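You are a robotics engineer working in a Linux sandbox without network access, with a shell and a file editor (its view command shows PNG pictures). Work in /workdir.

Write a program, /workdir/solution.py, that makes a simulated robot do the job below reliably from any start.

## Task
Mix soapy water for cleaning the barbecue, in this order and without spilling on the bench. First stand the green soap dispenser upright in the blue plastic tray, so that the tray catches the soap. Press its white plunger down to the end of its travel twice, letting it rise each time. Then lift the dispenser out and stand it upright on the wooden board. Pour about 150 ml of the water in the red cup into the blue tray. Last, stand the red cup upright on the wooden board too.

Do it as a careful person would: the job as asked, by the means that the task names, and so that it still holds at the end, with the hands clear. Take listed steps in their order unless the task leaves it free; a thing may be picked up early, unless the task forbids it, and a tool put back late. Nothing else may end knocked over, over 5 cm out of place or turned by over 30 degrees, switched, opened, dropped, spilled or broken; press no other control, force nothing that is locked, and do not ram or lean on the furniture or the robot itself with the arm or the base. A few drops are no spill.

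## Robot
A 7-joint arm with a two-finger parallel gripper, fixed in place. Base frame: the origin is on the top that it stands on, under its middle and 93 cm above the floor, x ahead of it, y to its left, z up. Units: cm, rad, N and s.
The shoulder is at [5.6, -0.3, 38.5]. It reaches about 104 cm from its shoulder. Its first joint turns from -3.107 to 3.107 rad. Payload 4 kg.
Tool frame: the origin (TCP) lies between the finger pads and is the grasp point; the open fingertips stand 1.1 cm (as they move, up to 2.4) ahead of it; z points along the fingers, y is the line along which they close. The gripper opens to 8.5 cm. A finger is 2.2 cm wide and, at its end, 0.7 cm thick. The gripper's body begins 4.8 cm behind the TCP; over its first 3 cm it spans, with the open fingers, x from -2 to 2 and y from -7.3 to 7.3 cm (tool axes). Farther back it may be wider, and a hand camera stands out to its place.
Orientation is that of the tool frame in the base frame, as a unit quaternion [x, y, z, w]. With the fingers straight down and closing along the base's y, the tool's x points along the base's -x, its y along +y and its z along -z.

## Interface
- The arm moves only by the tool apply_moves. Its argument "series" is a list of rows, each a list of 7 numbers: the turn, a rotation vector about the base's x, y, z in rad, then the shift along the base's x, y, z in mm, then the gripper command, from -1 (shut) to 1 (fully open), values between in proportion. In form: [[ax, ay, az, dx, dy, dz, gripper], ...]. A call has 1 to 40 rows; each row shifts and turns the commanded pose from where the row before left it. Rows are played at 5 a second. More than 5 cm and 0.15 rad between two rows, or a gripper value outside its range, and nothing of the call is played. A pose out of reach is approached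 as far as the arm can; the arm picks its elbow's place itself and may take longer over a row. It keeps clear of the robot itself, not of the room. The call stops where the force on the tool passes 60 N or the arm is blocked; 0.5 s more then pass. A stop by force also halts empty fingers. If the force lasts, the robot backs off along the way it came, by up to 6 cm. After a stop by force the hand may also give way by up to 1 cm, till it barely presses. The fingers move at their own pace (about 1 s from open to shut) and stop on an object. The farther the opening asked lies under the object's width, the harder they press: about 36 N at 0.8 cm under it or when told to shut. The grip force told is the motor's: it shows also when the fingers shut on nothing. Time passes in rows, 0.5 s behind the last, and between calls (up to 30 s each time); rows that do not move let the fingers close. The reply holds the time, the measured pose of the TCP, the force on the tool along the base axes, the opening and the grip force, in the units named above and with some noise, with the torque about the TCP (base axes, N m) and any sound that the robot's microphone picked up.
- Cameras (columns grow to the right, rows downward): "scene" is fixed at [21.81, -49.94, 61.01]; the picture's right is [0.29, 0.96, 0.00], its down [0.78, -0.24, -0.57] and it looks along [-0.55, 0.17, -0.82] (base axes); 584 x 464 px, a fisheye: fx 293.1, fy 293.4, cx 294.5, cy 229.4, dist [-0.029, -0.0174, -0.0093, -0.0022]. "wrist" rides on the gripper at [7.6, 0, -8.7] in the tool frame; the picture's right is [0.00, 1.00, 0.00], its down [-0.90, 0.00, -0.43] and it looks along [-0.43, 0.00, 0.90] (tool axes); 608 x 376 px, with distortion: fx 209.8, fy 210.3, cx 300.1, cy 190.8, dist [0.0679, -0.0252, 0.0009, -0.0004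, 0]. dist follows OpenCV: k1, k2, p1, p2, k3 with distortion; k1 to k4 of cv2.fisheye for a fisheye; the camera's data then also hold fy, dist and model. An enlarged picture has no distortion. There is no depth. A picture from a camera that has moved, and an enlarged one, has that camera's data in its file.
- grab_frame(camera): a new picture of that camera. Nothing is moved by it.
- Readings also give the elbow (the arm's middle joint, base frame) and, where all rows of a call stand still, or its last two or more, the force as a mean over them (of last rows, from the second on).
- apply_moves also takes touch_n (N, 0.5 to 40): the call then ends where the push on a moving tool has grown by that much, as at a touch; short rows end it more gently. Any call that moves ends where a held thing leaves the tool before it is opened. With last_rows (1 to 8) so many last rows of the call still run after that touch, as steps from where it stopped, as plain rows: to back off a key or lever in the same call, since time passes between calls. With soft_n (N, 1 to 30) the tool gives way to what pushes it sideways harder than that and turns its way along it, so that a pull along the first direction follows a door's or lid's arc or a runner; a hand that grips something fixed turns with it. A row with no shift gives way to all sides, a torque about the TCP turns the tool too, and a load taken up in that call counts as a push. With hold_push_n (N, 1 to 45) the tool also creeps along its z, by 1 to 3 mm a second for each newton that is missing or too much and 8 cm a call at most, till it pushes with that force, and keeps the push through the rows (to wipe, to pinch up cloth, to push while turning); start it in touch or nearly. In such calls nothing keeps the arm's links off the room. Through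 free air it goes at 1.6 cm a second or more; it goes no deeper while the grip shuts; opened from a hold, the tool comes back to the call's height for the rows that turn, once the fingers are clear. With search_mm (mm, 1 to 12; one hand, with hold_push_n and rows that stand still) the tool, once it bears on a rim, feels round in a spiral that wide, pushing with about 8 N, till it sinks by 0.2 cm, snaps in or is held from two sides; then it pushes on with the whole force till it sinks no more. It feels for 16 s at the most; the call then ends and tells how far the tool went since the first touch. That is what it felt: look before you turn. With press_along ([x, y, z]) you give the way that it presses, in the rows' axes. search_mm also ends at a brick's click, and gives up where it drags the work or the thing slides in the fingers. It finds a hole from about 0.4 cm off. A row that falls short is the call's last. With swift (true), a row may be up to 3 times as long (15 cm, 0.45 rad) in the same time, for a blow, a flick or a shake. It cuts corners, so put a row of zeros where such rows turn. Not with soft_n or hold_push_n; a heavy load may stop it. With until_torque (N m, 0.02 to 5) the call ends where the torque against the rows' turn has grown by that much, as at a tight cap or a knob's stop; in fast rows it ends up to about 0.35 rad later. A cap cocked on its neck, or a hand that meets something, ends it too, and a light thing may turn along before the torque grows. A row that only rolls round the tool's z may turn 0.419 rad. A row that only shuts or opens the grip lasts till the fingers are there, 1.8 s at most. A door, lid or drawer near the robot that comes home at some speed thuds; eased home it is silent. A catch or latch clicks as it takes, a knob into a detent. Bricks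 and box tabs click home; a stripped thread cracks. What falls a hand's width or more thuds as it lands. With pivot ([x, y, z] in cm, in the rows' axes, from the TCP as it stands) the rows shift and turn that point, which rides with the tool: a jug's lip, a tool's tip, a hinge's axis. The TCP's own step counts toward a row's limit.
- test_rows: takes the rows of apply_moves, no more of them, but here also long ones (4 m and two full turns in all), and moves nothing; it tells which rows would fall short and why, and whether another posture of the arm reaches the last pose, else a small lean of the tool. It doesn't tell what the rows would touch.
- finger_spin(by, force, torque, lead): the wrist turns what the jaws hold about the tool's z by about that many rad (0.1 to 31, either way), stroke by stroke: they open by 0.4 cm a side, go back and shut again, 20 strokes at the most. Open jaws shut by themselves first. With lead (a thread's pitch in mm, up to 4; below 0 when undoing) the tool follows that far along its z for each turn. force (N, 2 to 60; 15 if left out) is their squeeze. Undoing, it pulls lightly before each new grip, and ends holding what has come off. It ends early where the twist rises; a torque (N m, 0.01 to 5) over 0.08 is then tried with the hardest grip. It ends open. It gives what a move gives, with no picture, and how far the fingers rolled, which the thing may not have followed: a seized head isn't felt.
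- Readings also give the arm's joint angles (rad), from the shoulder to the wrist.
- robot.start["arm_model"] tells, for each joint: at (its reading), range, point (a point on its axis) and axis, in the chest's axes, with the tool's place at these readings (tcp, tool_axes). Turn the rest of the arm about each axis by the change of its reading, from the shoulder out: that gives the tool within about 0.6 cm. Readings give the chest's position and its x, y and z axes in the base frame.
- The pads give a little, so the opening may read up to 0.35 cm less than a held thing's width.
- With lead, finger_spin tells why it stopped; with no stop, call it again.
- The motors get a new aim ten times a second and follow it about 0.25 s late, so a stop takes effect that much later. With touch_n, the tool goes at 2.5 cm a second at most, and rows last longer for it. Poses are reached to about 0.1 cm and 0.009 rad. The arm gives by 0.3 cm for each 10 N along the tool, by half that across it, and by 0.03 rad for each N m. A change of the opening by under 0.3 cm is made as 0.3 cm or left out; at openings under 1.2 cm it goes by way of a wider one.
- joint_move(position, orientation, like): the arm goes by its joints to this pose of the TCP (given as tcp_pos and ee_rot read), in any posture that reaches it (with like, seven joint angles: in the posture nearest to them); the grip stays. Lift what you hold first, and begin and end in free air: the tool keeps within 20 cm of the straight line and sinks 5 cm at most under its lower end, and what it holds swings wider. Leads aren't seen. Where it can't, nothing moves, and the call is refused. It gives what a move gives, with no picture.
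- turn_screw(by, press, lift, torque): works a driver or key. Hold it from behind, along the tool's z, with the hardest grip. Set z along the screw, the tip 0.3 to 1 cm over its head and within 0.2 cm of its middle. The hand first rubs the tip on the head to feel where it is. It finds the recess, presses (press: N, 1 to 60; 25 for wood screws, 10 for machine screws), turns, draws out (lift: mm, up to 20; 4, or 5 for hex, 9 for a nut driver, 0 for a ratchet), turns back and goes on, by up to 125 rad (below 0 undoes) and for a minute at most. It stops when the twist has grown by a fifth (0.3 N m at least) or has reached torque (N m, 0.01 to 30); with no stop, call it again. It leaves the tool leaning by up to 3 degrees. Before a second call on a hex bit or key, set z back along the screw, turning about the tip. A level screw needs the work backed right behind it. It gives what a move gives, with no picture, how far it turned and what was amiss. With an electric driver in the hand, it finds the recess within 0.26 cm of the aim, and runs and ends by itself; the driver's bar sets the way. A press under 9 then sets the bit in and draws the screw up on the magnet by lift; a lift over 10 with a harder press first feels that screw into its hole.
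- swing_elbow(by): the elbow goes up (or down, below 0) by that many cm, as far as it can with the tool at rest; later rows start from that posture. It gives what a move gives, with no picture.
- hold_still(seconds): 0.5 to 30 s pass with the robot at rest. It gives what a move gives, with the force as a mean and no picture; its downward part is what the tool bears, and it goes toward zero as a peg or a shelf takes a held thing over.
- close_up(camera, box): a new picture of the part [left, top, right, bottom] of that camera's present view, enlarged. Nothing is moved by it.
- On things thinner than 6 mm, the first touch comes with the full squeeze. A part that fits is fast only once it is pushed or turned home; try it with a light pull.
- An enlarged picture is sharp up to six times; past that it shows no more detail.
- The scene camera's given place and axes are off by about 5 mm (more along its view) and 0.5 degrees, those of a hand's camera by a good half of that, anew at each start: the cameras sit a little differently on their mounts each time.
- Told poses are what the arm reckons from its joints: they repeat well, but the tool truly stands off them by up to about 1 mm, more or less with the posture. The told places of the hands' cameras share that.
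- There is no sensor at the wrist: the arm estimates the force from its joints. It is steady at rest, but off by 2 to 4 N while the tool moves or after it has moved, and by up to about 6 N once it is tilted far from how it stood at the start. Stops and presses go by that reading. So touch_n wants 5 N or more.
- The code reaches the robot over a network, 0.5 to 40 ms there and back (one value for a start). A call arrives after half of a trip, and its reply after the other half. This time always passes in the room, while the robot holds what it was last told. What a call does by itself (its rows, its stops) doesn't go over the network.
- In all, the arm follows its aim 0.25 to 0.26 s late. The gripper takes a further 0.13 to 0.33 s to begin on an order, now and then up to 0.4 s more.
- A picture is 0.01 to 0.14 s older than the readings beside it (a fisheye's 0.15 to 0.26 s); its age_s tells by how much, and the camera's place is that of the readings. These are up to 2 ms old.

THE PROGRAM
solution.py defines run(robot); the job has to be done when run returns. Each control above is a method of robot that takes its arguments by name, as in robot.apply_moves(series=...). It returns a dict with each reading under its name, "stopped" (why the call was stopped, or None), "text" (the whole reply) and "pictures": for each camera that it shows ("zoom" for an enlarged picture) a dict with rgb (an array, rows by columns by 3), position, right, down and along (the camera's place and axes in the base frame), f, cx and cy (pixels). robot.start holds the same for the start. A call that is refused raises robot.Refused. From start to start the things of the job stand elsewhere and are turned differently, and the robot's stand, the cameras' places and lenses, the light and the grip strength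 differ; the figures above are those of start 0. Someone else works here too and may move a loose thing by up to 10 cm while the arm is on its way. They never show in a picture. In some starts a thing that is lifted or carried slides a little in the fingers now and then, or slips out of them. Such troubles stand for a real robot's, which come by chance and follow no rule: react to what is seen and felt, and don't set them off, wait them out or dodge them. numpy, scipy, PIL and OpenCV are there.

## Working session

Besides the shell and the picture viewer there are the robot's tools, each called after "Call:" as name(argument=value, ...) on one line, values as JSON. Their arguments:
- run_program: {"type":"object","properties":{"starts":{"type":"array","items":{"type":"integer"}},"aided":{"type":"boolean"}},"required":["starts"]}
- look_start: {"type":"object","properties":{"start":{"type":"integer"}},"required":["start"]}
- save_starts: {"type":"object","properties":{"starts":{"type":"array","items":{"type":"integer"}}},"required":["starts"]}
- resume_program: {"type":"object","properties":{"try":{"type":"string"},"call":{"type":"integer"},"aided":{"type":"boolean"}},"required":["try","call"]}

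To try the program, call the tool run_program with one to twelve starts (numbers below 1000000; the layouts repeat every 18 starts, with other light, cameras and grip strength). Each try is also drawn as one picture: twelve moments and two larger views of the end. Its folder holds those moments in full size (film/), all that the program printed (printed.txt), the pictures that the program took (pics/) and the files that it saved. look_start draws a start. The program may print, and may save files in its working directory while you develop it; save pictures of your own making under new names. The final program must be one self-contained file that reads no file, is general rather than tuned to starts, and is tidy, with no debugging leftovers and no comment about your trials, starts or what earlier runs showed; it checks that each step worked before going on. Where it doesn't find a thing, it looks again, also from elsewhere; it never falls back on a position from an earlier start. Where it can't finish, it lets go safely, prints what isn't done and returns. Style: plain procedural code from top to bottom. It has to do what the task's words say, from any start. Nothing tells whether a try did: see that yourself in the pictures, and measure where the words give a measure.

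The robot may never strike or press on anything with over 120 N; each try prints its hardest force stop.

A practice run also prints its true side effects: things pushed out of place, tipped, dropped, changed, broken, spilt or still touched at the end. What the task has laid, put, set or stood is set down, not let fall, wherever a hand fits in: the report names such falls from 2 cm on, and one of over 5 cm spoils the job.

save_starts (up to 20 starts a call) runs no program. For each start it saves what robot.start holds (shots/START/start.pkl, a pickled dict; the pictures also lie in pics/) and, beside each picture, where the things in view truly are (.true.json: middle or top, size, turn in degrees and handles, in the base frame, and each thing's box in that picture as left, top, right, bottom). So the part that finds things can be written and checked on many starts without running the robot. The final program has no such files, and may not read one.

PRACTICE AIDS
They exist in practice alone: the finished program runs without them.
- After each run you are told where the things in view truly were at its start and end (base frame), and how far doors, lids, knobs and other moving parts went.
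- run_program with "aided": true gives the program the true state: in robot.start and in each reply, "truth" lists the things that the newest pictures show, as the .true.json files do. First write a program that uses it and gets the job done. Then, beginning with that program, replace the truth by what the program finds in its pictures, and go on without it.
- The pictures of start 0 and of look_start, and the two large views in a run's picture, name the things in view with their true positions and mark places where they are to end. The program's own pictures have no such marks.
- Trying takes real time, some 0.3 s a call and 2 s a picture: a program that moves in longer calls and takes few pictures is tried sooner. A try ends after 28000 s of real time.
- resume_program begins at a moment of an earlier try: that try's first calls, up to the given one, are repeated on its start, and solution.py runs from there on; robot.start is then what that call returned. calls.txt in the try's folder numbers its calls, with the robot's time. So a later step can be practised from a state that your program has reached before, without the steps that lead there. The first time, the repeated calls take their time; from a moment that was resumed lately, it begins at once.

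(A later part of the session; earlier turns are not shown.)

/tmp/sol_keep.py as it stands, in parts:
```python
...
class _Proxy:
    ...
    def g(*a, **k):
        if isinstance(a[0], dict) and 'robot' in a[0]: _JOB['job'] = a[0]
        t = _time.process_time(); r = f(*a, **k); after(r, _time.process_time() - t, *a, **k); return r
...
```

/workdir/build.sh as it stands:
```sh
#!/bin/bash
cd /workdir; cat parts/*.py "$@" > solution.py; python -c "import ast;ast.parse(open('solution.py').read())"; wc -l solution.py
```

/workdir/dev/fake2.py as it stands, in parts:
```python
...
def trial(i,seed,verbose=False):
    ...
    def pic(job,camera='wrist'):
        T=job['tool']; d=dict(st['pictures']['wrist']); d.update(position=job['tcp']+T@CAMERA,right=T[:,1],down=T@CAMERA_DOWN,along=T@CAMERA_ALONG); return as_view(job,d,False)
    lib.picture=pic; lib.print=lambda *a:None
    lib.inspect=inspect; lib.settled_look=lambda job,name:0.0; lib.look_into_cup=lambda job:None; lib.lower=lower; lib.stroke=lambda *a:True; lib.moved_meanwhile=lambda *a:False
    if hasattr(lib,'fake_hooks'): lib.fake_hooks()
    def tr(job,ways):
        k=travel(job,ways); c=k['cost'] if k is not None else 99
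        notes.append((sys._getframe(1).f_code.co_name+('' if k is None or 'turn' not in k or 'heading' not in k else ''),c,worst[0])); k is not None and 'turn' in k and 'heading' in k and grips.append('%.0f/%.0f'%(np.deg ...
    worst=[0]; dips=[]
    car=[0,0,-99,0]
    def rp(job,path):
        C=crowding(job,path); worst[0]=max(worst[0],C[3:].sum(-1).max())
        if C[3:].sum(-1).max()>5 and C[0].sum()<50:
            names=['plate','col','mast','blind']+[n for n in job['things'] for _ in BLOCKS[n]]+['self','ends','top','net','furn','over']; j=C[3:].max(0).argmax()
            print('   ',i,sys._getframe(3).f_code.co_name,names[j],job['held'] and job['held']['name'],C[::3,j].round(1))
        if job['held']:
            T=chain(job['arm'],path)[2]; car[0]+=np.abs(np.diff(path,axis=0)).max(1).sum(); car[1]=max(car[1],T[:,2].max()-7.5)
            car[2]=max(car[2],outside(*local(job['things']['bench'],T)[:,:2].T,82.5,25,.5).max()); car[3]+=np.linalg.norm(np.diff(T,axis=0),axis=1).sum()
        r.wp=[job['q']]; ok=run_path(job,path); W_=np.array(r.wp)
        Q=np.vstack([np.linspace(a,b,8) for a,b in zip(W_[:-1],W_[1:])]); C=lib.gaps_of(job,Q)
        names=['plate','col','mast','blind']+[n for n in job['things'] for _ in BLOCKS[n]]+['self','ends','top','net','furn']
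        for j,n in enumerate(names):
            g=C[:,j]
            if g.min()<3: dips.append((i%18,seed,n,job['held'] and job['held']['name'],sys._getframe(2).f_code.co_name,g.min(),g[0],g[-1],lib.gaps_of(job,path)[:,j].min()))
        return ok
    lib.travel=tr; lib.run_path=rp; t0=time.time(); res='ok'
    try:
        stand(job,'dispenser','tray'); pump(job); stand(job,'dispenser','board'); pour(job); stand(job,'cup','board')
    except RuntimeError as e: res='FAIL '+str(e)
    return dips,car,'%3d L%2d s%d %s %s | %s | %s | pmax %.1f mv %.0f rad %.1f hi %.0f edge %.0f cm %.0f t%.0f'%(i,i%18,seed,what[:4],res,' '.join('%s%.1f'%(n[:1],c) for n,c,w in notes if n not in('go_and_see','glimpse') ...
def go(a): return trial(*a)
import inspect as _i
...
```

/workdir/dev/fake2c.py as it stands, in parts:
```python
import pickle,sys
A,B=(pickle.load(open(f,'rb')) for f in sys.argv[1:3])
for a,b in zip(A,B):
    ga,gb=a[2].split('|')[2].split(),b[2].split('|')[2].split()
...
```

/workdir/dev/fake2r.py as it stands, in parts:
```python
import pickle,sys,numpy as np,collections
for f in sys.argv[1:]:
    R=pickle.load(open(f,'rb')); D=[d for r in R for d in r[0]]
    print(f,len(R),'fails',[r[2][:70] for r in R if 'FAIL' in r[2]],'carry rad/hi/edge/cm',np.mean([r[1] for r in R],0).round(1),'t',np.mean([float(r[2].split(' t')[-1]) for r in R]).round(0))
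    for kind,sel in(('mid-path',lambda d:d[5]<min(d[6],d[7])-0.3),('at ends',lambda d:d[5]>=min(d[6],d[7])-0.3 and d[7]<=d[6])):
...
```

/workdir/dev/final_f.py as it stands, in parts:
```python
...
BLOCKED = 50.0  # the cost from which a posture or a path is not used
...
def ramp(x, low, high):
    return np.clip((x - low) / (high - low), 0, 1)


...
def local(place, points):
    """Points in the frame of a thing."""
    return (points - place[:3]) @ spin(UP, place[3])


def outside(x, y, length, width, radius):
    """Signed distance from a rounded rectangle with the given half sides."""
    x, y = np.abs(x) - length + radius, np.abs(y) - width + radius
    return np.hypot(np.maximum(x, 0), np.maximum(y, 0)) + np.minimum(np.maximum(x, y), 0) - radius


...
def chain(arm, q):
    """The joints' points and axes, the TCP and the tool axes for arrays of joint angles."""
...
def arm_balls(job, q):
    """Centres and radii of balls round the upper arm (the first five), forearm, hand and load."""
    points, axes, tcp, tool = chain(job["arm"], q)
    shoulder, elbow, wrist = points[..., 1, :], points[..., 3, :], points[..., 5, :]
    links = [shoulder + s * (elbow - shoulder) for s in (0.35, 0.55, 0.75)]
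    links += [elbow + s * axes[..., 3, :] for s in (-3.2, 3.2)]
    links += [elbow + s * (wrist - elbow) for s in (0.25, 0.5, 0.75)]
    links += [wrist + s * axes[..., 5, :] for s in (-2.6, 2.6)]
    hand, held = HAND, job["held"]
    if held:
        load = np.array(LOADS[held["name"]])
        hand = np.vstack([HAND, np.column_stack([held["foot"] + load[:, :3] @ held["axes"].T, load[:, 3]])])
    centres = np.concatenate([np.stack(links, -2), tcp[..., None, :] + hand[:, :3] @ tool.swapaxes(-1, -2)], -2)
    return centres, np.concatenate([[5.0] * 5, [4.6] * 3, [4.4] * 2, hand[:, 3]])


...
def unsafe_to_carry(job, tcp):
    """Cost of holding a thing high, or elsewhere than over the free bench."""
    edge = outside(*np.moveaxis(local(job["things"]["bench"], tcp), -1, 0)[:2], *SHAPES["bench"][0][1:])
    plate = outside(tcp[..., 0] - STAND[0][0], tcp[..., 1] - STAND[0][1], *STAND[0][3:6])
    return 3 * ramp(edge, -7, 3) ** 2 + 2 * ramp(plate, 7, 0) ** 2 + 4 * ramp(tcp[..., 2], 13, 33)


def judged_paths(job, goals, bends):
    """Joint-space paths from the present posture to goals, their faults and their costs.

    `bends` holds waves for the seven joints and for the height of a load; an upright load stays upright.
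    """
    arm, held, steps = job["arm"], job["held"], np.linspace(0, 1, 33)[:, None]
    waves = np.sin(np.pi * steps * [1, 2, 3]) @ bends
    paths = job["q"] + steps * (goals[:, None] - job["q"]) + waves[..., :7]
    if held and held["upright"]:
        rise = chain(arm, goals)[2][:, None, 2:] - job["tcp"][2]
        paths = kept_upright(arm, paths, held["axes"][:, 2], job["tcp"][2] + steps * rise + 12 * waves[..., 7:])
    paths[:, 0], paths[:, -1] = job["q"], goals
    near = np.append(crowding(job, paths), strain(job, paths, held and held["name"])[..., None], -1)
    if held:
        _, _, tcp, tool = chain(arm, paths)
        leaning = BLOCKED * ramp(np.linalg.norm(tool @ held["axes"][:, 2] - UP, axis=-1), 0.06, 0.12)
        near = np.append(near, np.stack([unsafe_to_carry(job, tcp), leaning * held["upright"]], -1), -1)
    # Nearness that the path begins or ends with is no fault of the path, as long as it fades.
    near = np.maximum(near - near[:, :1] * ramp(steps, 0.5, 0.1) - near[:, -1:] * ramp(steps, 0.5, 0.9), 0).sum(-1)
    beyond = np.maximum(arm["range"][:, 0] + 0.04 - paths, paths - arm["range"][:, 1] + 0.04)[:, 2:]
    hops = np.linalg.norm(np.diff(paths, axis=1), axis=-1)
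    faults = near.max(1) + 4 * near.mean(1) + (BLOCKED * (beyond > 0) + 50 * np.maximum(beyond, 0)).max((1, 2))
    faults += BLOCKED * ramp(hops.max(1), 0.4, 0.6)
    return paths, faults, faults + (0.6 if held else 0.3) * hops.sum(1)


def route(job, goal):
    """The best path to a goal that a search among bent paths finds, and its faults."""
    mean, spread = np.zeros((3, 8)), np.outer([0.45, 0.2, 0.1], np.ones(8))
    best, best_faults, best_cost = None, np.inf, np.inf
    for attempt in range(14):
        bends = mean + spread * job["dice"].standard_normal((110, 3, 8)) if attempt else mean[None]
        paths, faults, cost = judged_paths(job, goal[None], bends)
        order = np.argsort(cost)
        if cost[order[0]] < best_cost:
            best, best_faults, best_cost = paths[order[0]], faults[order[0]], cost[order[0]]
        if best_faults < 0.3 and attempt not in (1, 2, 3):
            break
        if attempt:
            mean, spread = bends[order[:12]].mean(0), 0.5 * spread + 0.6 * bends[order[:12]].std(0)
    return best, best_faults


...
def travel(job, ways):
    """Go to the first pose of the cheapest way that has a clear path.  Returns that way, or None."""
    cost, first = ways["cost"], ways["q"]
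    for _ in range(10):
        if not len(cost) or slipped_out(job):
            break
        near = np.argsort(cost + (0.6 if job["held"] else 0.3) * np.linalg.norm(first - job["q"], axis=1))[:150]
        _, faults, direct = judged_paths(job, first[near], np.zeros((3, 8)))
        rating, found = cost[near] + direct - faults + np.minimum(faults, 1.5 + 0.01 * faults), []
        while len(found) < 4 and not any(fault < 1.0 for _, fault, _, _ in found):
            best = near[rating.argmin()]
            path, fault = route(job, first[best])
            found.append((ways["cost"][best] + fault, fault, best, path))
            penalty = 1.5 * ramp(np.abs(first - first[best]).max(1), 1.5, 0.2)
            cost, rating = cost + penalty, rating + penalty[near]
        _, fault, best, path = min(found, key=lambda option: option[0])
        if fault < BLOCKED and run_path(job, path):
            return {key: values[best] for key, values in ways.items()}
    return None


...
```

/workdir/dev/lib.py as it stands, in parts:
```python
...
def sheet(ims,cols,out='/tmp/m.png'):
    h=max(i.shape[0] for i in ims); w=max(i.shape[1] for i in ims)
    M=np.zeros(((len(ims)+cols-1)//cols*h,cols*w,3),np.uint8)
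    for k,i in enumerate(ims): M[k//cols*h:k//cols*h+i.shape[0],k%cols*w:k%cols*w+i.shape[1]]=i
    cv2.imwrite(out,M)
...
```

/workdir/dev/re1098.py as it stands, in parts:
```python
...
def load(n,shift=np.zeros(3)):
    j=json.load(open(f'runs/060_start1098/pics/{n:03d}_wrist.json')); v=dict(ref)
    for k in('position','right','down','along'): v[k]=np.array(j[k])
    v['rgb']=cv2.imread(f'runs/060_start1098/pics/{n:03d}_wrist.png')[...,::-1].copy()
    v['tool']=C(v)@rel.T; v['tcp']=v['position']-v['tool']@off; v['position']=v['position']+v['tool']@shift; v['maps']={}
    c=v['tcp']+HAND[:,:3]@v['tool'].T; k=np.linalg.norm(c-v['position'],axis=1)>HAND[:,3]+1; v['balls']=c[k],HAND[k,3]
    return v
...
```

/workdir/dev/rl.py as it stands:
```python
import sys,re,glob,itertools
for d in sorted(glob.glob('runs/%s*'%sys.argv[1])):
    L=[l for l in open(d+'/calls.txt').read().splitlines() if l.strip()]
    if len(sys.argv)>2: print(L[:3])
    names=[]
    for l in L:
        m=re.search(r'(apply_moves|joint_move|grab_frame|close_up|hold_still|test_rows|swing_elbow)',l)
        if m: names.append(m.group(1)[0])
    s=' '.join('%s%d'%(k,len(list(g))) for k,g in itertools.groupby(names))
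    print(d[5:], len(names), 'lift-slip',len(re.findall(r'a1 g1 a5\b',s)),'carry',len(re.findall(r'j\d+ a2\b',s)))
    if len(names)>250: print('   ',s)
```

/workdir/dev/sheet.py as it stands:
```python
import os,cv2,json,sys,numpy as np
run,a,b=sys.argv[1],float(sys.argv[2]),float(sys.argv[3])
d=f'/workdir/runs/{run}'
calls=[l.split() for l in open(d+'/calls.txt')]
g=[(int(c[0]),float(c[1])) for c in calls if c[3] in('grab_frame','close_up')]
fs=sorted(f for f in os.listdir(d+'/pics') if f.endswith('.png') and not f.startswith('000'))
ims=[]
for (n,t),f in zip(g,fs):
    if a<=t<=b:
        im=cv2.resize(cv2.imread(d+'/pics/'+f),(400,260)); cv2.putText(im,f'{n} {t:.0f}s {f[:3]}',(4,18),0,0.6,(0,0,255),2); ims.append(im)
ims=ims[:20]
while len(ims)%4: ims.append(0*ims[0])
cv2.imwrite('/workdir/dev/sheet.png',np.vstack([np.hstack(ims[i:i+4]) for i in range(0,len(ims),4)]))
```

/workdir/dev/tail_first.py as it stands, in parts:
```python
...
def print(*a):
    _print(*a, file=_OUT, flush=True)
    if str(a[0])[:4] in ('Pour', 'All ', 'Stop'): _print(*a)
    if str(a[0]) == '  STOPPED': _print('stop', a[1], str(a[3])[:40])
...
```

```bash
cd /workdir && python dev/rl.py 066 | cut -c1-520; python dev/sheet.py 066_start1116 60 215
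```

```text
066_start1105 205 lift-slip 0 carry 0
066_start1106 219 lift-slip 0 carry 0
066_start1107 289 lift-slip 0 carry 2
    j4 g1 j2 g1 j2 g1 j3 g1 j3 g1 j8 g1 j4 g1 a1 g1 a3 g3 j18 g2 j10 g2 a4 g1 a2 j7 g1 j2 g1 a2 h1 a5 h1 a1 h1 a5 h1 a2 j1 g1 j3 g1 a1 g1 a3 g3 j1 a2 g1 j2 g1 j7 g1 j1 g1 j1 g1 j3 g1 a1 g1 a3 g3 j7 a2 g1 j2 g1 j8 g1 j1 g1 j1 g1 j6 g1 a1 g1 a3 g3 j3 g1 h1 g2 j3 g2 a4 g1 a2 j4 g1 j3 g1 j9 g1 a1 g1 a3 g2 j8 g1 h1 g1 c1 a2 h1 a1 h1 g1 c1 g1 j12 g2 a5 j3 g1 h1 g1 j2 g1
066_start1110 238 lift-slip 0 carry 0
066_start1111 203 lift-slip 0 carry 0
066_start1112 313 lift-slip 0 carry 0
    j11 g1 j5 g1 j3 g1 j12 g1 j2 g1 j2 g1 h1 g1 j9 g1 h1 g1 a2 j7 g1 j1 g1 j10 g1 j4 g1 j9 g1 a1 g1 a3 g2 j9 g2 a5 j6 g1 j13 g1 a2 h1 a5 h1 a1 h1 a5 h1 a2 j1 g1 j8 g1 a1 g1 a3 g3 j10 g1 j10 g1 h1 g2 j7 g2 a4 g1 a2 j1 g1 j17 g1 j8 g1 h1 g1 j8 g1 a1 g1 a3 g2 j6 g1 h1 g1 c1 a2 h1 a1 h1 g1 c1 g2 j13 g2 j3 g2 a5 j2 g1 j2 g1
066_start1113 233 lift-slip 0 carry 0
066_start1114 217 lift-slip 0 carry 0
066_start1115 214 lift-slip 0 carry 0
066_start1116 350 lift-slip 0 carry 1
    j10 g1 j2 g1 j7 g1 j2 g1 j4 g1 j11 g1 j4 g1 a1 g1 a3 g2 j13 a2 g1 j3 g1 j4 g1 j7 g1 j2 g1 j4 g1 h1 g1 a2 j3 g1 j4 g1 j4 g1 j2 g1 j2 g1 a1 g1 a7 g1 j2 g1 j4 g1 j5 g1 j1 g1 j4 g1 a1 g1 a3 g2 j24 g2 a5 j2 g1 j1 g1 a2 h1 a5 h1 a1 h1 a4 h1 a2 j1 g1 j3 g1 a1 g1 a3 g3 j9 g2 j8 g2 a6 j2 g1 j2 g1 j6 g1 j9 g1 j8 g1 a1 g1 a3 g2 j9 g1 h1 g1 c1 a2 h1 a1 h1 g1 c1 g2 j10 g2 j9 g2 a5 j2 g1 j5 g1
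066_start1134 267 lift-slip 0 carry 1
    j10 g1 j4 g1 j3 g1 j11 g1 j2 g1 j4 g1 j3 g1 a1 g1 a3 g2 j9 a2 g1 j1 g1 j4 g1 j3 g1 j1 g1 j2 g1 a1 g1 a3 g3 j28 g2 j6 g2 a5 j2 g1 j1 g1 a2 h1 a5 h1 a1 h1 a5 h1 a2 j1 g1 j3 g1 a1 g1 a3 g3 j11 g1 h1 g2 j6 g2 a5 j2 g1 j3 g1 j4 g1 a1 g1 a3 g2 j12 g1 h1 g1 c1 a2 h1 a1 h1 g1 c1 g1 j13 g2 a5 j5 g1 j1 g1
066_start1152 323 lift-slip 1 carry 1
    j12 g1 j7 g1 j3 g1 j11 g1 j2 g1 j4 g1 j3 g1 a1 g1 a5 g1 j3 g1 j2 g1 j7 g1 j4 g1 j7 g1 a1 g1 a3 g2 j7 a2 g1 j2 g1 j3 g1 j9 g1 j3 g1 j6 g1 a1 g1 a3 g3 j28 g1 h1 g2 j12 g2 a5 j2 g1 j1 g1 a2 h1 a5 h1 a1 h1 a5 h1 a2 j1 g1 j3 g1 a1 g1 a3 g3 j8 g2 j8 g2 a5 j2 g1 j2 g1 j4 g1 a1 g1 a3 g2 j9 g1 h1 g1 c1 a2 h1 a1 h1 g1 c1 g2 j6 g2 j8 g2 a4 g1 a2 j3 g1 j1 g1
```

View /workdir/dev/sheet.png

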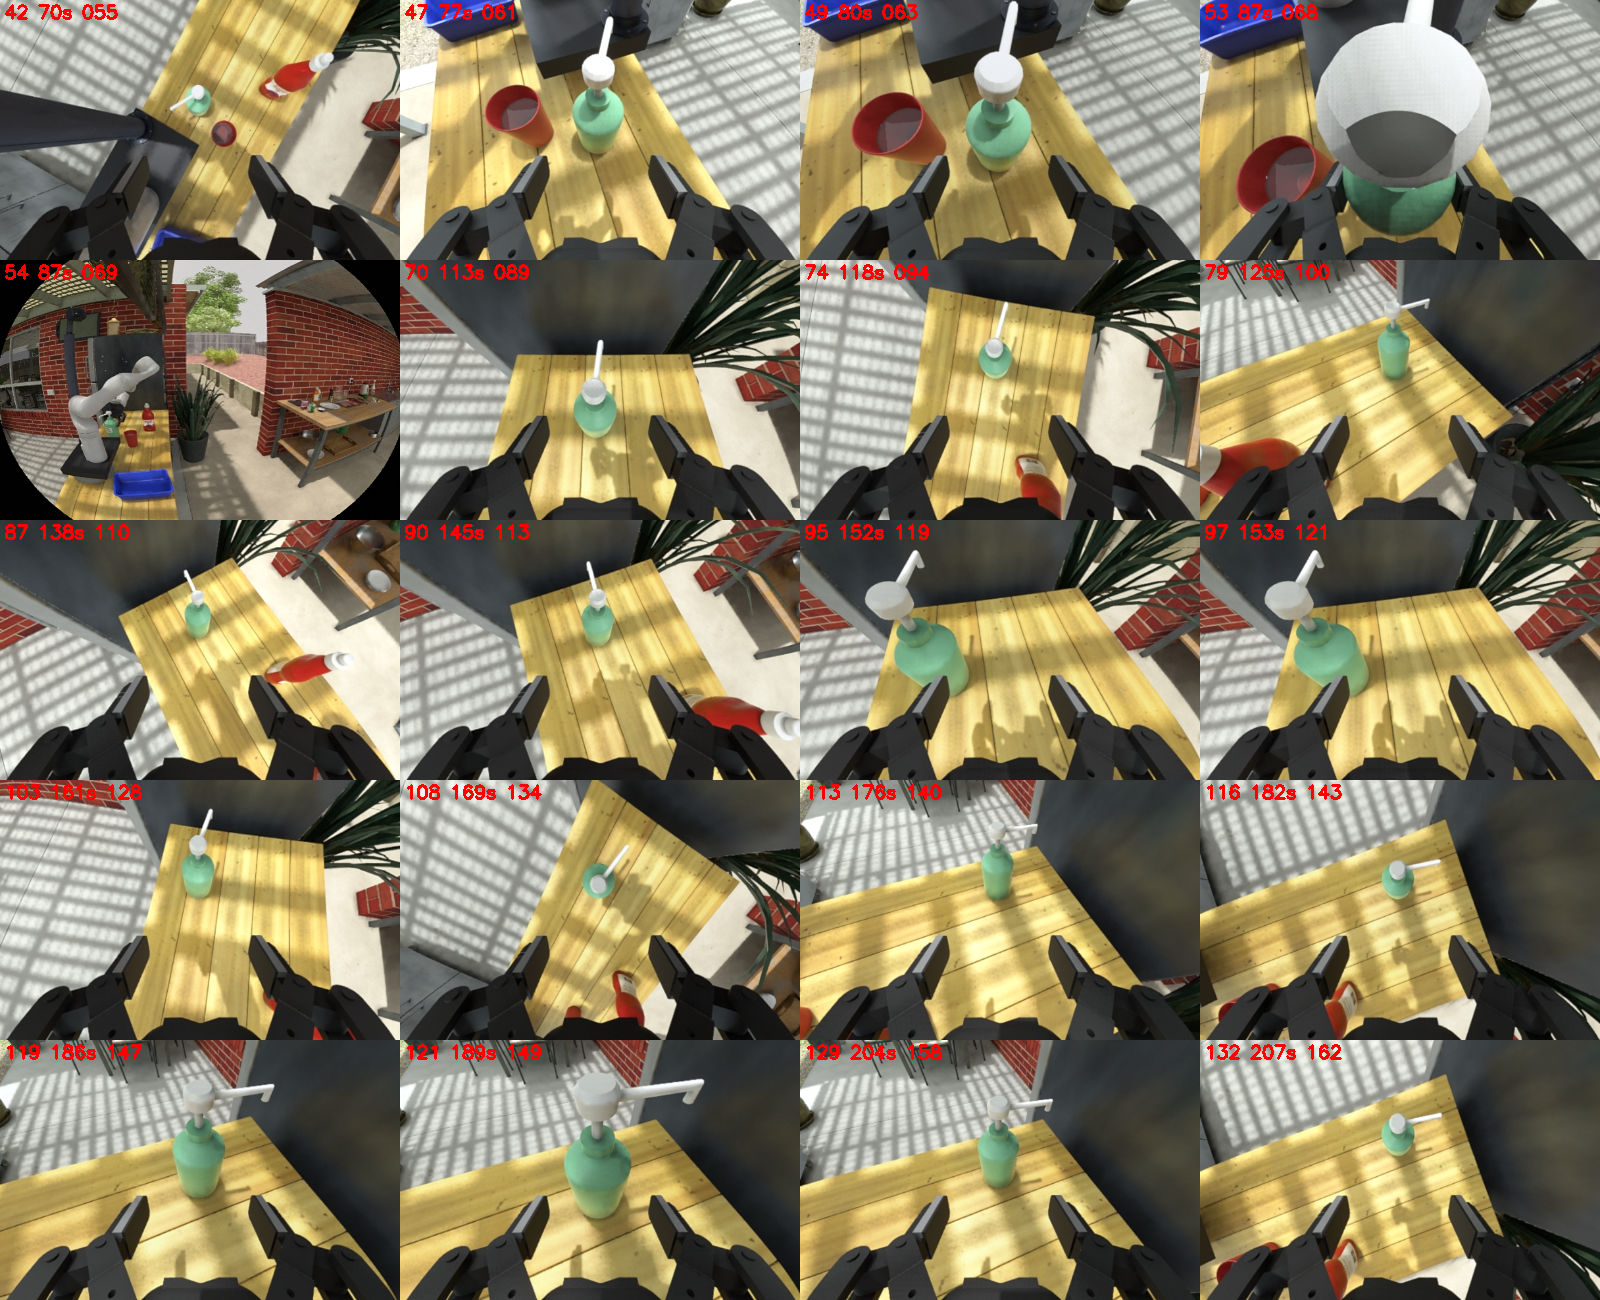

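```bash
cd /workdir && cat > dev/slipsheet.py <<'E'
import os,cv2,sys,json,numpy as np
ims=[]
for run in sys.argv[1:]:
    d=f'/workdir/runs/{run}'; calls=[l.split() for l in open(d+'/calls.txt')]
    k=''.join(c[3][0] for c in calls); g=[i for i,c in enumerate(calls) if c[3] in('grab_frame','close_up')]
    fs=sorted(f for f in os.listdir(d+'/pics') if f.endswith('.png') and not f.startswith('000'))
    for i in range(len(k)):
        if k[i:i+4]=='jaag' or k[i:i+6]=='jaaaag':
            n=i+k[i:].index('g'); f=fs[g.index(n)]; im=cv2.resize(cv2.imread(d+'/pics/'+f),(400,250))
            p=json.load(open(d+'/pics/'+f.replace('png','json')))['position']; m=len(k[:i+1])-len(k[:i+1].rstrip('j'))
            cv2.putText(im,f'{run[-4:]} call {i+1} j{m} {np.round(p).astype(int)}',(4,18),0,0.55,(0,0,255),2); ims.append(im)
while len(ims)%3: ims.append(0*ims[0])
cv2.imwrite('/workdir/dev/sheet.png',np.vstack([np.hstack(ims[i:i+3]) for i in range(0,len(ims),3)]))
E
python dev/slipsheet.py 066_start1116 066_start1134 066_start1152 066_start1107
```

```text
(no output)
```

View /workdir/dev/sheet.png

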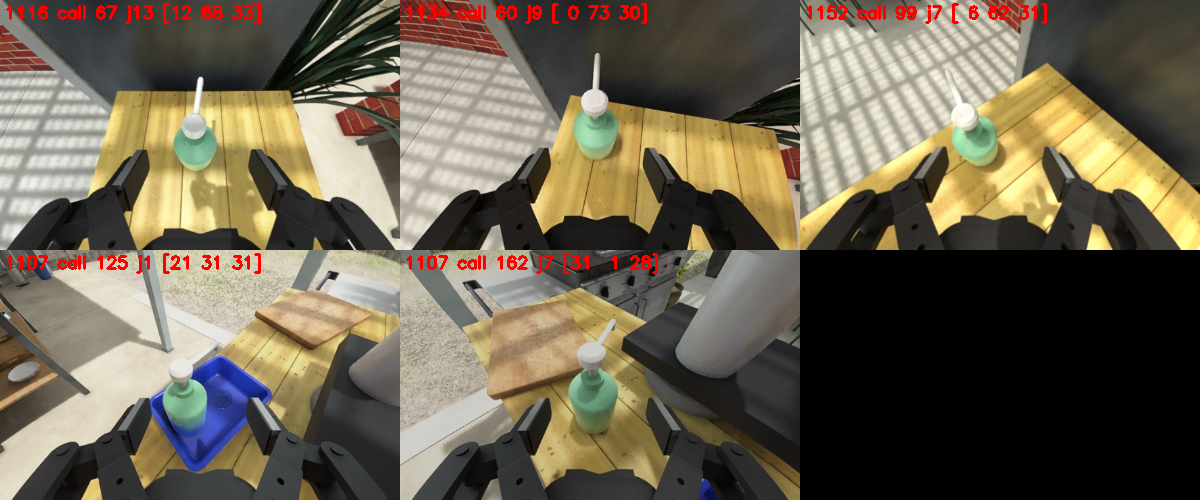

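```bash
cd /workdir/dev && python - <<'E'
s=open('fake2.py').read()
s=s.replace("        r.wp=[job['q']]; ok=","""        if job['held']:
            T=chain(job['arm'],path)[2]; ln=np.linalg.norm(np.diff(T,axis=0),axis=1).sum(); rad=np.linalg.norm(np.diff(path,axis=0),axis=1).sum()
            carries.append((job['held']['name'][:3],ln,np.linalg.norm(T[-1]-T[0]),rad,T[:,2].max(),outside(*local(job['things']['bench'],T)[:,:2].T,82.5,25,.5).max()))
        r.wp=[job['q']]; ok=""").replace("worst=[0]; dips=[]","worst=[0]; dips=[]; carries=[]").replace("time.time()-t0)\ndef go","time.time()-t0),carries\ndef go")
open('fake2.py','w').write(s)
open('fake2p.py','w').write('''import pickle,sys
for r in pickle.load(open(sys.argv[1],'rb')): print(r[2][4:11],r[2].split('|')[2],' '.join('%s %.0f/%.0fcm %.0frad z%.0f e%.0f;'%c for c in r[3] if c[1]>2*c[2]+25 or c[4]>20))
''')
E
OMP_NUM_THREADS=1 timeout 575 python fake2.py "[(i,s) for i in (0,9,7,14) for s in (0,3,6,9)]" f_f.pkl | tail -5; python fake2p.py f_f.pkl
```

```text
L 0 s0   42/-1 42/83  dis 75/50cm 3rad z23 e-5;
L 0 s3   48/-1 33/83  dis 192/49cm 6rad z18 e22;
L 0 s6   42/-1 27/89  dis 87/51cm 3rad z23 e-4; cup 138/52cm 6rad z16 e-7;
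L 0 s9   42/-1 27/89  dis 100/51cm 4rad z24 e-5;
L 9 s0   42/82 27/-30  
L 9 s3   42/82 27/-30  cup 204/64cm 5rad z16 e18;
L 9 s6   42/82 27/-30  
L 9 s9   42/82 27/-30  cup 114/38cm 4rad z15 e-7;
L 7 s0   48/-11 22/-12  
L 7 s3   48/-21 22/12  dis 62/46cm 5rad z21 e-8;
L 7 s6   48/-11 27/-2  dis 54/41cm 4rad z20 e-12; cup 97/36cm 4rad z16 e-7;
L 7 s9   48/-11 22/-2  dis 74/41cm 4rad z20 e-12;
L14 s0   42/-57 33/-61  dis 46/23cm 2rad z21 e-5;
L14 s3   42/-57 27/-61  
L14 s6   33/93 27/69  
L14 s9   33/93 27/69  
```

```bash
cd /workdir/dev && python - <<'E'
s=open('fake2.py').read()
s=s.replace("            carries.append((job['held']['name'][:3],ln,","""            mv=np.maximum(np.linalg.norm(np.diff(T,axis=0),axis=1)/8,np.abs(np.diff(path,axis=0)).max(1)/.27); U=T[1:]
            ed=outside(*local(job['things']['bench'],U)[:,:2].T,82.5,25,.5); pl=outside(U[:,0],U[:,1]-4.5,11.5,17.5,1)
            risk[:]+=[mv.sum(),(mv*ramp(ed,-4,-1)).sum(),(mv*ramp(U[:,2],16,26)).sum(),(mv*ramp(pl,4,1)).sum()]
            carries.append((job['held']['name'][:3],ln,""").replace("carries=[]","carries=[]; risk=np.zeros(4)").replace(",carries\ndef go",",carries,risk\ndef go")
open('fake2.py','w').write(s)
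open('fake2p.py','w').write('''import pickle,sys,numpy as np
for f in sys.argv[1:]:
    R=pickle.load(open(f,'rb')); print(f,'moves/off/high/plate',np.mean([r[4] for r in R],0).round(2),'worst off',np.sort([r[4][1] for r in R])[-4:].round(1),'long',sum(c[1]>2*c[2]+25 for r in R for c in r[3]),'mid cup/bottle',np.sort([d[5] for r in R for d in r[0] if d[2] in('cup','bottle') and d[5]<min(d[6:8])-.3])[:5].round(1),'fail',sum('FAIL' in r[2] for r in R))
''')
E
cat > f2.sh <<'E'
cd /workdir/dev; OMP_NUM_THREADS=1 python fake2.py "[(i,s) for i in (0,9,7,14,8,16) for s in (0,3,6,9,12,1,2,4,5)]" $1 >/dev/null; python fake2p.py $1
E
timeout 578 bash f2.sh g_f.pkl
```

```text
g_f.pkl moves/off/high/plate [40.16  0.82  1.    0.  ] worst off [ 2.8 12.  12.5 12.9] long 14 mid cup/bottle [1.  1.2 1.4 1.5 1.7] fail 0
```

```bash
cd /workdir && python - <<'E'
p='parts/20_kin.py'; s=open(p).read()
s=s.replace('''    return 3 * ramp(edge, -7, 3) ** 2 + 2 * ramp(plate, 7, 0) ** 2''','''    return 6 * ramp(edge, -7, 5) ** 2 + 2 * ramp(plate, 7, 0) ** 2''')
s=s.replace('''    if held:
        _, _, tcp, tool = chain(arm, paths)
''','''    hops = np.linalg.norm(np.diff(paths, axis=1), axis=-1)
    length = hops.sum(1)
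    if held:
        _, _, tcp, tool = chain(arm, paths)
        length = 1.4 * length + 0.045 * np.linalg.norm(np.diff(tcp, axis=1), axis=-1).sum(1)
''')
s=s.replace('''    hops = np.linalg.norm(np.diff(paths, axis=1), axis=-1)
    faults = near.max(1) + 4 * near.mean(1) + (BLOCKED * (beyond > 0) + 50 * np.maximum(beyond, 0)).max((1, 2))
    faults += BLOCKED * ramp(hops.max(1), 0.4, 0.6)
    return paths, faults, faults + (0.6 if held else 0.3) * hops.sum(1)''','''    faults = near.max(1) + near.mean(1) * np.maximum(length / 2, 4) + BLOCKED * ramp(hops.max(1), 0.4, 0.6)
    faults += (BLOCKED * (beyond > 0) + 50 * np.maximum(beyond, 0)).max((1, 2))
    return paths, faults, faults + 0.3 * length''')
s=s.replace('finds, and its faults."""','finds, its faults and its cost."""').replace('    return best, best_faults\n','    return best, best_faults, best_cost\n')
open(p,'w').write(s)
p='parts/40_move.py'; s=open(p).read()
s=s.replace('''            path, fault = route(job, first[best])
            found.append((ways["cost"][best] + fault, fault, best, path))''','''            path, fault, path_cost = route(job, first[best])
            found.append((ways["cost"][best] + path_cost, fault, best, path))''')
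open(p,'w').write(s)
E
diff <(cat parts/*.py) dev/final_f.py | grep -c '^[<>]'; timeout 570 bash dev/f2.sh g_g.pkl
```

```text
20
g_g.pkl moves/off/high/plate [3.569e+01 5.400e-01 1.160e+00 1.000e-02] worst off [3.8 4.6 5.7 5.8] long 3 mid cup/bottle [1.3 1.4 1.5 1.8 1.8] fail 0
```

```bash
cd /workdir && ./build.sh && wc -l solution.py && awk 'length>120' solution.py | wc -l && cp solution.py dev/final_g.py && diff dev/final_f.py dev/final_g.py; python -c "import ast;ast.parse(open('solution.py').read())"
```

```text
1552 solution.py
1552 solution.py
0
326c326
<     return 3 * ramp(edge, -7, 3) ** 2 + 2 * ramp(plate, 7, 0) ** 2 + 4 * ramp(tcp[..., 2], 13, 33)
---
>     return 6 * ramp(edge, -7, 5) ** 2 + 2 * ramp(plate, 7, 0) ** 2 + 4 * ramp(tcp[..., 2], 13, 33)
341a342,343
>     hops = np.linalg.norm(np.diff(paths, axis=1), axis=-1)
>     length = hops.sum(1)
343a346
>         length = 1.4 * length + 0.045 * np.linalg.norm(np.diff(tcp, axis=1), axis=-1).sum(1)
349,352c352,354
<     hops = np.linalg.norm(np.diff(paths, axis=1), axis=-1)
<     faults = near.max(1) + 4 * near.mean(1) + (BLOCKED * (beyond > 0) + 50 * np.maximum(beyond, 0)).max((1, 2))
<     faults += BLOCKED * ramp(hops.max(1), 0.4, 0.6)
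<     return paths, faults, faults + (0.6 if held else 0.3) * hops.sum(1)
---
>     faults = near.max(1) + near.mean(1) * np.maximum(length / 2, 4) + BLOCKED * ramp(hops.max(1), 0.4, 0.6)
>     faults += (BLOCKED * (beyond > 0) + 50 * np.maximum(beyond, 0)).max((1, 2))
>     return paths, faults, faults + 0.3 * length
356c358
<     """The best path to a goal that a search among bent paths finds, and its faults."""
---
>     """The best path to a goal that a search among bent paths finds, its faults and its cost."""
369c371
<     return best, best_faults
---
>     return best, best_faults, best_cost
724,725c726,727
<             path, fault = route(job, first[best])
<             found.append((ways["cost"][best] + fault, fault, best, path))
---
>             path, fault, path_cost = route(job, first[best])
>             found.append((ways["cost"][best] + path_cost, fault, best, path))
```

Call:
run_program(starts=[1170,1171,1172,1173,1174,1175,1176,1177,1178,1179,1180,1181])

```text
start 1170: the program ran to its end; ended at 377 s after 241 calls; force stops 0; side effects: none; picture: runs/067_start1170/film.png
truly, at the start (base frame, cm): dish soap dispenser middle [5.4, 32.6, 6.6], turned -31.0 degrees; blue plastic tray middle [25.7, -12.6, 2.8], turned -171.0 degrees; dish soap pump middle [4.8, 31.5, 16.5], slid to -0.0 (shut 0.0, open 1.3); wooden board middle [18.2, -54.5, 1.1], turned -151.0 degrees; plastic cup middle [16.7, 28.0, 5.0], turned 10.0 degrees
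truly, at the end (base frame, cm): dish soap dispenser middle [27.8, -49.6, 8.8], turned 50.0 degrees; blue plastic tray middle [25.7, -12.6, 2.8], turned -171.0 degrees; dish soap pump middle [28.7, -50.4, 18.7], slid to -0.0 (shut 0.0, open 1.3); wooden board middle [18.2, -54.5, 1.1], turned -151.0 degrees; plastic cup middle [12.6, -57.2, 7.2], turned -139.0 degrees
truly, parts that move: dish soap pump slides from 0 (shut) to 13 (open) mm: -0 at the start, -0 to 13 on the way, -0 at the end; left grill knob turns from 0 (shut) to 180 (open) degrees: 0 at the start, 0 to 0 on the way, 0 at the end
Poured about 158 of 196 ml.
All steps are done.

start 1171: the program ran to its end; ended at 304 s after 196 calls; force stops 0; side effects: none; picture: runs/067_start1171/film.png
truly, at the start (base frame, cm): dish soap dispenser middle [21.1, 31.6, 6.6], turned 127.0 degrees; blue plastic tray middle [25.2, 53.4, 2.8], turned -124.0 degrees; dish soap pump middle [22.1, 32.4, 16.5], slid to -0.0 (shut 0.0, open 1.3); wooden board middle [64.8, 69.2, 1.1], turned 18.0 degrees; plastic cup middle [5.1, 36.8, 5.0], turned 118.0 degrees
truly, at the end (base frame, cm): dish soap dispenser middle [52.8, 70.8, 8.8], turned 173.0 degrees; blue plastic tray middle [25.2, 53.4, 2.8], turned -124.0 degrees; dish soap pump middle [52.9, 72.1, 18.7], slid to -0.0 (shut 0.0, open 1.3); wooden board middle [64.8, 69.2, 1.1], turned 18.0 degrees; plastic cup middle [66.7, 63.3, 7.2], turned -17.0 degrees
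truly, parts that move: dish soap pump slides from 0 (shut) to 13 (open) mm: -0 at the start, -0 to 13 on the way, -0 at the end
Poured about 156 of 200 ml.
All steps are done.

start 1172: the program ran to its end; ended at 330 s after 216 calls; force stops 0; side effects: none; picture: runs/067_start1172/film.png
truly, at the start (base frame, cm): dish soap dispenser middle [28.8, -34.6, 6.6], turned -128.0 degrees; blue plastic tray middle [49.1, -39.0, 2.8], turned 62.0 degrees; dish soap pump middle [27.8, -33.8, 16.5], slid to -0.0 (shut 0.0, open 1.3); wooden board middle [72.8, -65.3, 1.1], turned -51.0 degrees; plastic cup middle [27.2, -13.0, 5.0], turned 14.0 degrees
truly, at the end (base frame, cm): dish soap dispenser middle [70.1, -53.7, 8.8], turned 49.0 degrees; blue plastic tray middle [49.2, -39.0, 2.8], turned 62.0 degrees; dish soap pump middle [71.0, -54.5, 18.7], slid to -0.0 (shut 0.0, open 1.3); wooden board middle [72.8, -65.3, 1.1], turned -51.0 degrees; plastic cup middle [61.1, -60.3, 7.2], turned -46.0 degrees
truly, parts that move: dish soap pump slides from 0 (shut) to 13 (open) mm: -0 at the start, -0 to 13 on the way, -0 at the end; top bench drawer slides from 0 (shut) to 330 (open) mm: 0 at the start, 0 to 0 on the way, 0 at the end
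Poured about 158 of 205 ml.
All steps are done.

start 1173: the program ran to its end; ended at 268 s after 178 calls; force stops 0; side effects: none; picture: runs/067_start1173/film.png
truly, at the start (base frame, cm): dish soap dispenser middle [32.7, 12.1, 6.6], turned 105.0 degrees; blue plastic tray middle [58.2, 8.8, 2.8], turned -153.0 degrees; dish soap pump middle [33.9, 12.4, 16.5], slid to -0.0 (shut 0.0, open 1.3); wooden board middle [102.3, 8.3, 1.1], turned -78.0 degrees; plastic cup middle [15.0, 31.7, 5.0], turned -56.0 degrees
truly, at the end (base frame, cm): dish soap dispenser middle [95.3, 18.1, 8.8], turned 164.0 degrees; blue plastic tray middle [58.2, 8.8, 2.8], turned -153.0 degrees; dish soap pump middle [95.7, 19.3, 18.7], slid to -0.0 (shut 0.0, open 1.3); wooden board middle [102.3, 8.3, 1.1], turned -78.0 degrees; plastic cup middle [97.9, 1.8, 7.2], turned 143.0 degrees
truly, parts that move: dish soap pump slides from 0 (shut) to 13 (open) mm: -0 at the start, -0 to 13 on the way, -0 at the end
Poured about 149 of 205 ml.
All steps are done.

start 1174: the program ran to its end; ended at 314 s after 210 calls; force stops 0; side effects: none; picture: runs/067_start1174/film.png
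truly, at the start (base frame, cm): dish soap dispenser middle [24.2, 18.8, 6.6], turned -44.0 degrees; blue plastic tray middle [28.1, 53.3, 2.8], turned -38.0 degrees; dish soap pump middle [23.3, 17.9, 16.5], slid to -0.0 (shut 0.0, open 1.3); wooden board middle [57.6, 72.7, 1.1], turned -88.0 degrees; plastic cup middle [20.0, 40.0, 5.0], turned -8.0 degrees
truly, at the end (base frame, cm): dish soap dispenser middle [57.7, 62.0, 8.8], turned 52.0 degrees; blue plastic tray middle [28.1, 53.4, 2.8], turned -38.0 degrees; dish soap pump middle [58.6, 61.2, 18.7], slid to -0.0 (shut 0.0, open 1.3); wooden board middle [57.6, 72.7, 1.1], turned -88.0 degrees; plastic cup middle [51.4, 77.9, 7.2], turned -138.0 degrees
truly, parts that move: dish soap pump slides from 0 (shut) to 13 (open) mm: -0 at the start, -0 to 13 on the way, -0 at the end
Poured about 151 of 200 ml.
All steps are done.

start 1175: the program ran to its end; ended at 434 s after 271 calls; force stops 0; side effects: none; picture: runs/067_start1175/film.png
truly, at the start (base frame, cm): dish soap dispenser middle [46.4, 30.5, 6.6], turned -164.0 degrees; blue plastic tray middle [25.5, 46.9, 2.8], turned 128.0 degrees; dish soap pump middle [46.0, 31.7, 16.5], slid to -0.0 (shut 0.0, open 1.3); wooden board middle [54.4, 69.1, 1.1], turned 94.0 degrees; plastic cup middle [4.9, 45.9, 5.0], turned 34.0 degrees
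truly, at the end (base frame, cm): dish soap dispenser middle [55.1, 58.1, 8.8], turned 83.0 degrees; blue plastic tray middle [25.6, 46.9, 2.8], turned 128.0 degrees; dish soap pump middle [56.3, 58.0, 18.7], slid to -0.0 (shut 0.0, open 1.3); wooden board middle [54.4, 69.1, 1.1], turned 94.0 degrees; plastic cup middle [47.8, 74.7, 7.2], turned -99.0 degrees
truly, parts that move: dish soap pump slides from 0 (shut) to 13 (open) mm: -0 at the start, -0 to 13 on the way, -0 at the end
Poured about 157 of 207 ml.
All steps are done.

start 1176: the program ran to its end; ended at 343 s after 221 calls; force stops 0; side effects: none; picture: runs/067_start1176/film.png
truly, at the start (base frame, cm): dish soap dispenser middle [5.7, -24.3, 6.6], turned -68.0 degrees; blue plastic tray middle [8.9, -42.6, 2.8], turned 11.0 degrees; dish soap pump middle [4.6, -24.8, 16.5], slid to -0.0 (shut 0.0, open 1.3); wooden board middle [11.0, -84.4, 1.1], turned -150.0 degrees; plastic cup middle [33.7, 1.1, 5.0], turned -74.0 degrees
truly, at the end (base frame, cm): dish soap dispenser middle [20.1, -78.8, 8.8], turned 15.0 degrees; blue plastic tray middle [8.9, -42.6, 2.8], turned 11.0 degrees; dish soap pump middle [20.5, -80.0, 18.7], slid to -0.0 (shut 0.0, open 1.3); wooden board middle [11.0, -84.4, 1.1], turned -150.0 degrees; plastic cup middle [6.2, -86.6, 7.2], turned 137.0 degrees
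truly, parts that move: dish soap pump slides from 0 (shut) to 13 (open) mm: -0 at the start, -0 to 13 on the way, -0 at the end; top bench drawer slides from 0 (shut) to 330 (open) mm: 0 at the start, 0 to 0 on the way, 0 at the end; left grill knob turns from 0 (shut) to 180 (open) degrees: 0 at the start, 0 to 0 on the way, 0 at the end
Poured about 148 of 205 ml.
All steps are done.

start 1177: the program ran to its end; ended at 333 s after 211 calls; force stops 0; side effects: none; picture: runs/067_start1177/film.png
truly, at the start (base frame, cm): dish soap dispenser middle [1.9, 49.2, 6.6], turned 119.0 degrees; blue plastic tray middle [28.1, 13.7, 2.8], turned 132.0 degrees; dish soap pump middle [3.0, 49.8, 16.5], slid to -0.0 (shut 0.0, open 1.3); wooden board middle [17.3, -35.9, 1.1], turned 167.0 degrees; plastic cup middle [21.1, 44.0, 5.0], turned -91.0 degrees
truly, at the end (base frame, cm): dish soap dispenser middle [6.1, -32.7, 8.8], turned -72.0 degrees; blue plastic tray middle [28.1, 13.7, 2.8], turned 132.0 degrees; dish soap pump middle [5.0, -33.1, 18.7], slid to -0.0 (shut 0.0, open 1.3); wooden board middle [17.3, -35.9, 1.1], turned 167.0 degrees; plastic cup middle [23.5, -31.3, 7.2], turned 149.0 degrees
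truly, parts that move: dish soap pump slides from 0 (shut) to 13 (open) mm: -0 at the start, -0 to 13 on the way, -0 at the end
Poured about 153 of 205 ml.
All steps are done.

start 1178: the program ran to its end; ended at 110 s after 69 calls; force stops 0; side effects: none; picture: runs/067_start1178/film.png
truly, at the start (base frame, cm): dish soap dispenser middle [26.9, 21.1, 6.6], turned 90.0 degrees; blue plastic tray middle [45.9, 25.1, 2.8], turned 134.0 degrees; dish soap pump middle [28.1, 21.1, 16.5], slid to -0.0 (shut 0.0, open 1.3); wooden board middle [84.1, 22.6, 1.1], turned 34.0 degrees; plastic cup middle [23.9, 32.3, 5.0], turned -36.0 degrees
truly, at the end (base frame, cm): dish soap dispenser middle [27.0, 21.1, 6.6], turned 111.0 degrees; blue plastic tray middle [45.9, 25.1, 2.8], turned 134.0 degrees; dish soap pump middle [28.2, 21.5, 16.5], slid to -0.0 (shut 0.0, open 1.3); wooden board middle [84.1, 22.6, 1.1], turned 34.0 degrees; plastic cup middle [23.9, 32.3, 5.0], turned -36.0 degrees
truly, parts that move: dish soap pump slides from 0 (shut) to 13 (open) mm: -0 at the start, -0 to -0 on the way, -0 at the end
Stopped: could not bring the dispenser to the tray. Not done: stand the dispenser in the tray; press its plunger twice; stand the dispenser on the board; pour the water into the tray; stand the cup on the board.

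start 1179: the program ran to its end; ended at 382 s after 249 calls; force stops 0; side effects: none; picture: runs/067_start1179/film.png
truly, at the start (base frame, cm): dish soap dispenser middle [0.6, 33.3, 6.6], turned 52.0 degrees; blue plastic tray middle [28.0, 19.1, 2.8], turned -100.0 degrees; dish soap pump middle [1.6, 32.5, 16.5], slid to -0.0 (shut 0.0, open 1.3); wooden board middle [21.2, -37.8, 1.1], turned 70.0 degrees; plastic cup middle [14.9, 49.5, 5.0], turned 111.0 degrees
truly, at the end (base frame, cm): dish soap dispenser middle [24.2, -27.6, 8.8], turned -110.0 degrees; blue plastic tray middle [28.0, 19.1, 2.8], turned -100.0 degrees; dish soap pump middle [23.1, -27.2, 18.7], slid to -0.0 (shut 0.0, open 1.3); wooden board middle [21.2, -37.8, 1.1], turned 70.0 degrees; plastic cup middle [12.5, -46.4, 7.2], turned -169.0 degrees
truly, parts that move: dish soap pump slides from 0 (shut) to 13 (open) mm: -0 at the start, -0 to 13 on the way, -0 at the end
Poured about 149 of 205 ml.
All steps are done.

start 1180: the program ran to its end; ended at 249 s after 158 calls; force stops 0; side effects: none; picture: runs/067_start1180/film.png
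truly, at the start (base frame, cm): dish soap dispenser middle [47.9, 0.1, 6.6], turned 166.0 degrees; blue plastic tray middle [49.1, 24.6, 2.8], turned 89.0 degrees; dish soap pump middle [48.2, 1.3, 16.5], slid to -0.0 (shut 0.0, open 1.3); wooden board middle [82.8, 11.6, 1.1], turned 140.0 degrees; plastic cup middle [32.8, 29.9, 5.0], turned -69.0 degrees
truly, at the end (base frame, cm): dish soap dispenser middle [74.0, 18.8, 8.8], turned 137.0 degrees; blue plastic tray middle [49.1, 24.6, 2.8], turned 89.0 degrees; dish soap pump middle [74.8, 19.7, 18.7], slid to -0.0 (shut 0.0, open 1.3); wooden board middle [82.8, 11.6, 1.1], turned 140.0 degrees; plastic cup middle [83.2, 3.9, 7.2], turned -140.0 degrees
truly, parts that move: dish soap pump slides from 0 (shut) to 13 (open) mm: -0 at the start, -0 to 13 on the way, -0 at the end
Poured about 154 of 198 ml.
All steps are done.

start 1181: the program ran to its end; ended at 282 s after 182 calls; force stops 0; side effects: none; picture: runs/067_start1181/film.png
truly, at the start (base frame, cm): dish soap dispenser middle [23.1, -19.7, 6.6], turned 83.0 degrees; blue plastic tray middle [52.3, -19.0, 2.8], turned 167.0 degrees; dish soap pump middle [24.3, -19.9, 16.5], slid to -0.0 (shut 0.0, open 1.3); wooden board middle [73.5, -58.2, 1.1], turned -108.0 degrees; plastic cup middle [37.2, 6.4, 5.0], turned 88.0 degrees
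truly, at the end (base frame, cm): dish soap dispenser middle [72.4, -46.4, 8.8], turned 29.0 degrees; blue plastic tray middle [52.4, -19.0, 2.8], turned 167.0 degrees; dish soap pump middle [73.0, -47.5, 18.7], slid to -0.0 (shut 0.0, open 1.3); wooden board middle [73.5, -58.2, 1.1], turned -108.0 degrees; plastic cup middle [66.9, -61.9, 7.2], turned -44.0 degrees
truly, parts that move: dish soap pump slides from 0 (shut) to 13 (open) mm: -0 at the start, -0 to 13 on the way, -0 at the end; top bench drawer slides from 0 (shut) to 330 (open) mm: 0 at the start, 0 to 0 on the way, 0 at the end
Poured about 155 of 196 ml.
All steps are done.
```

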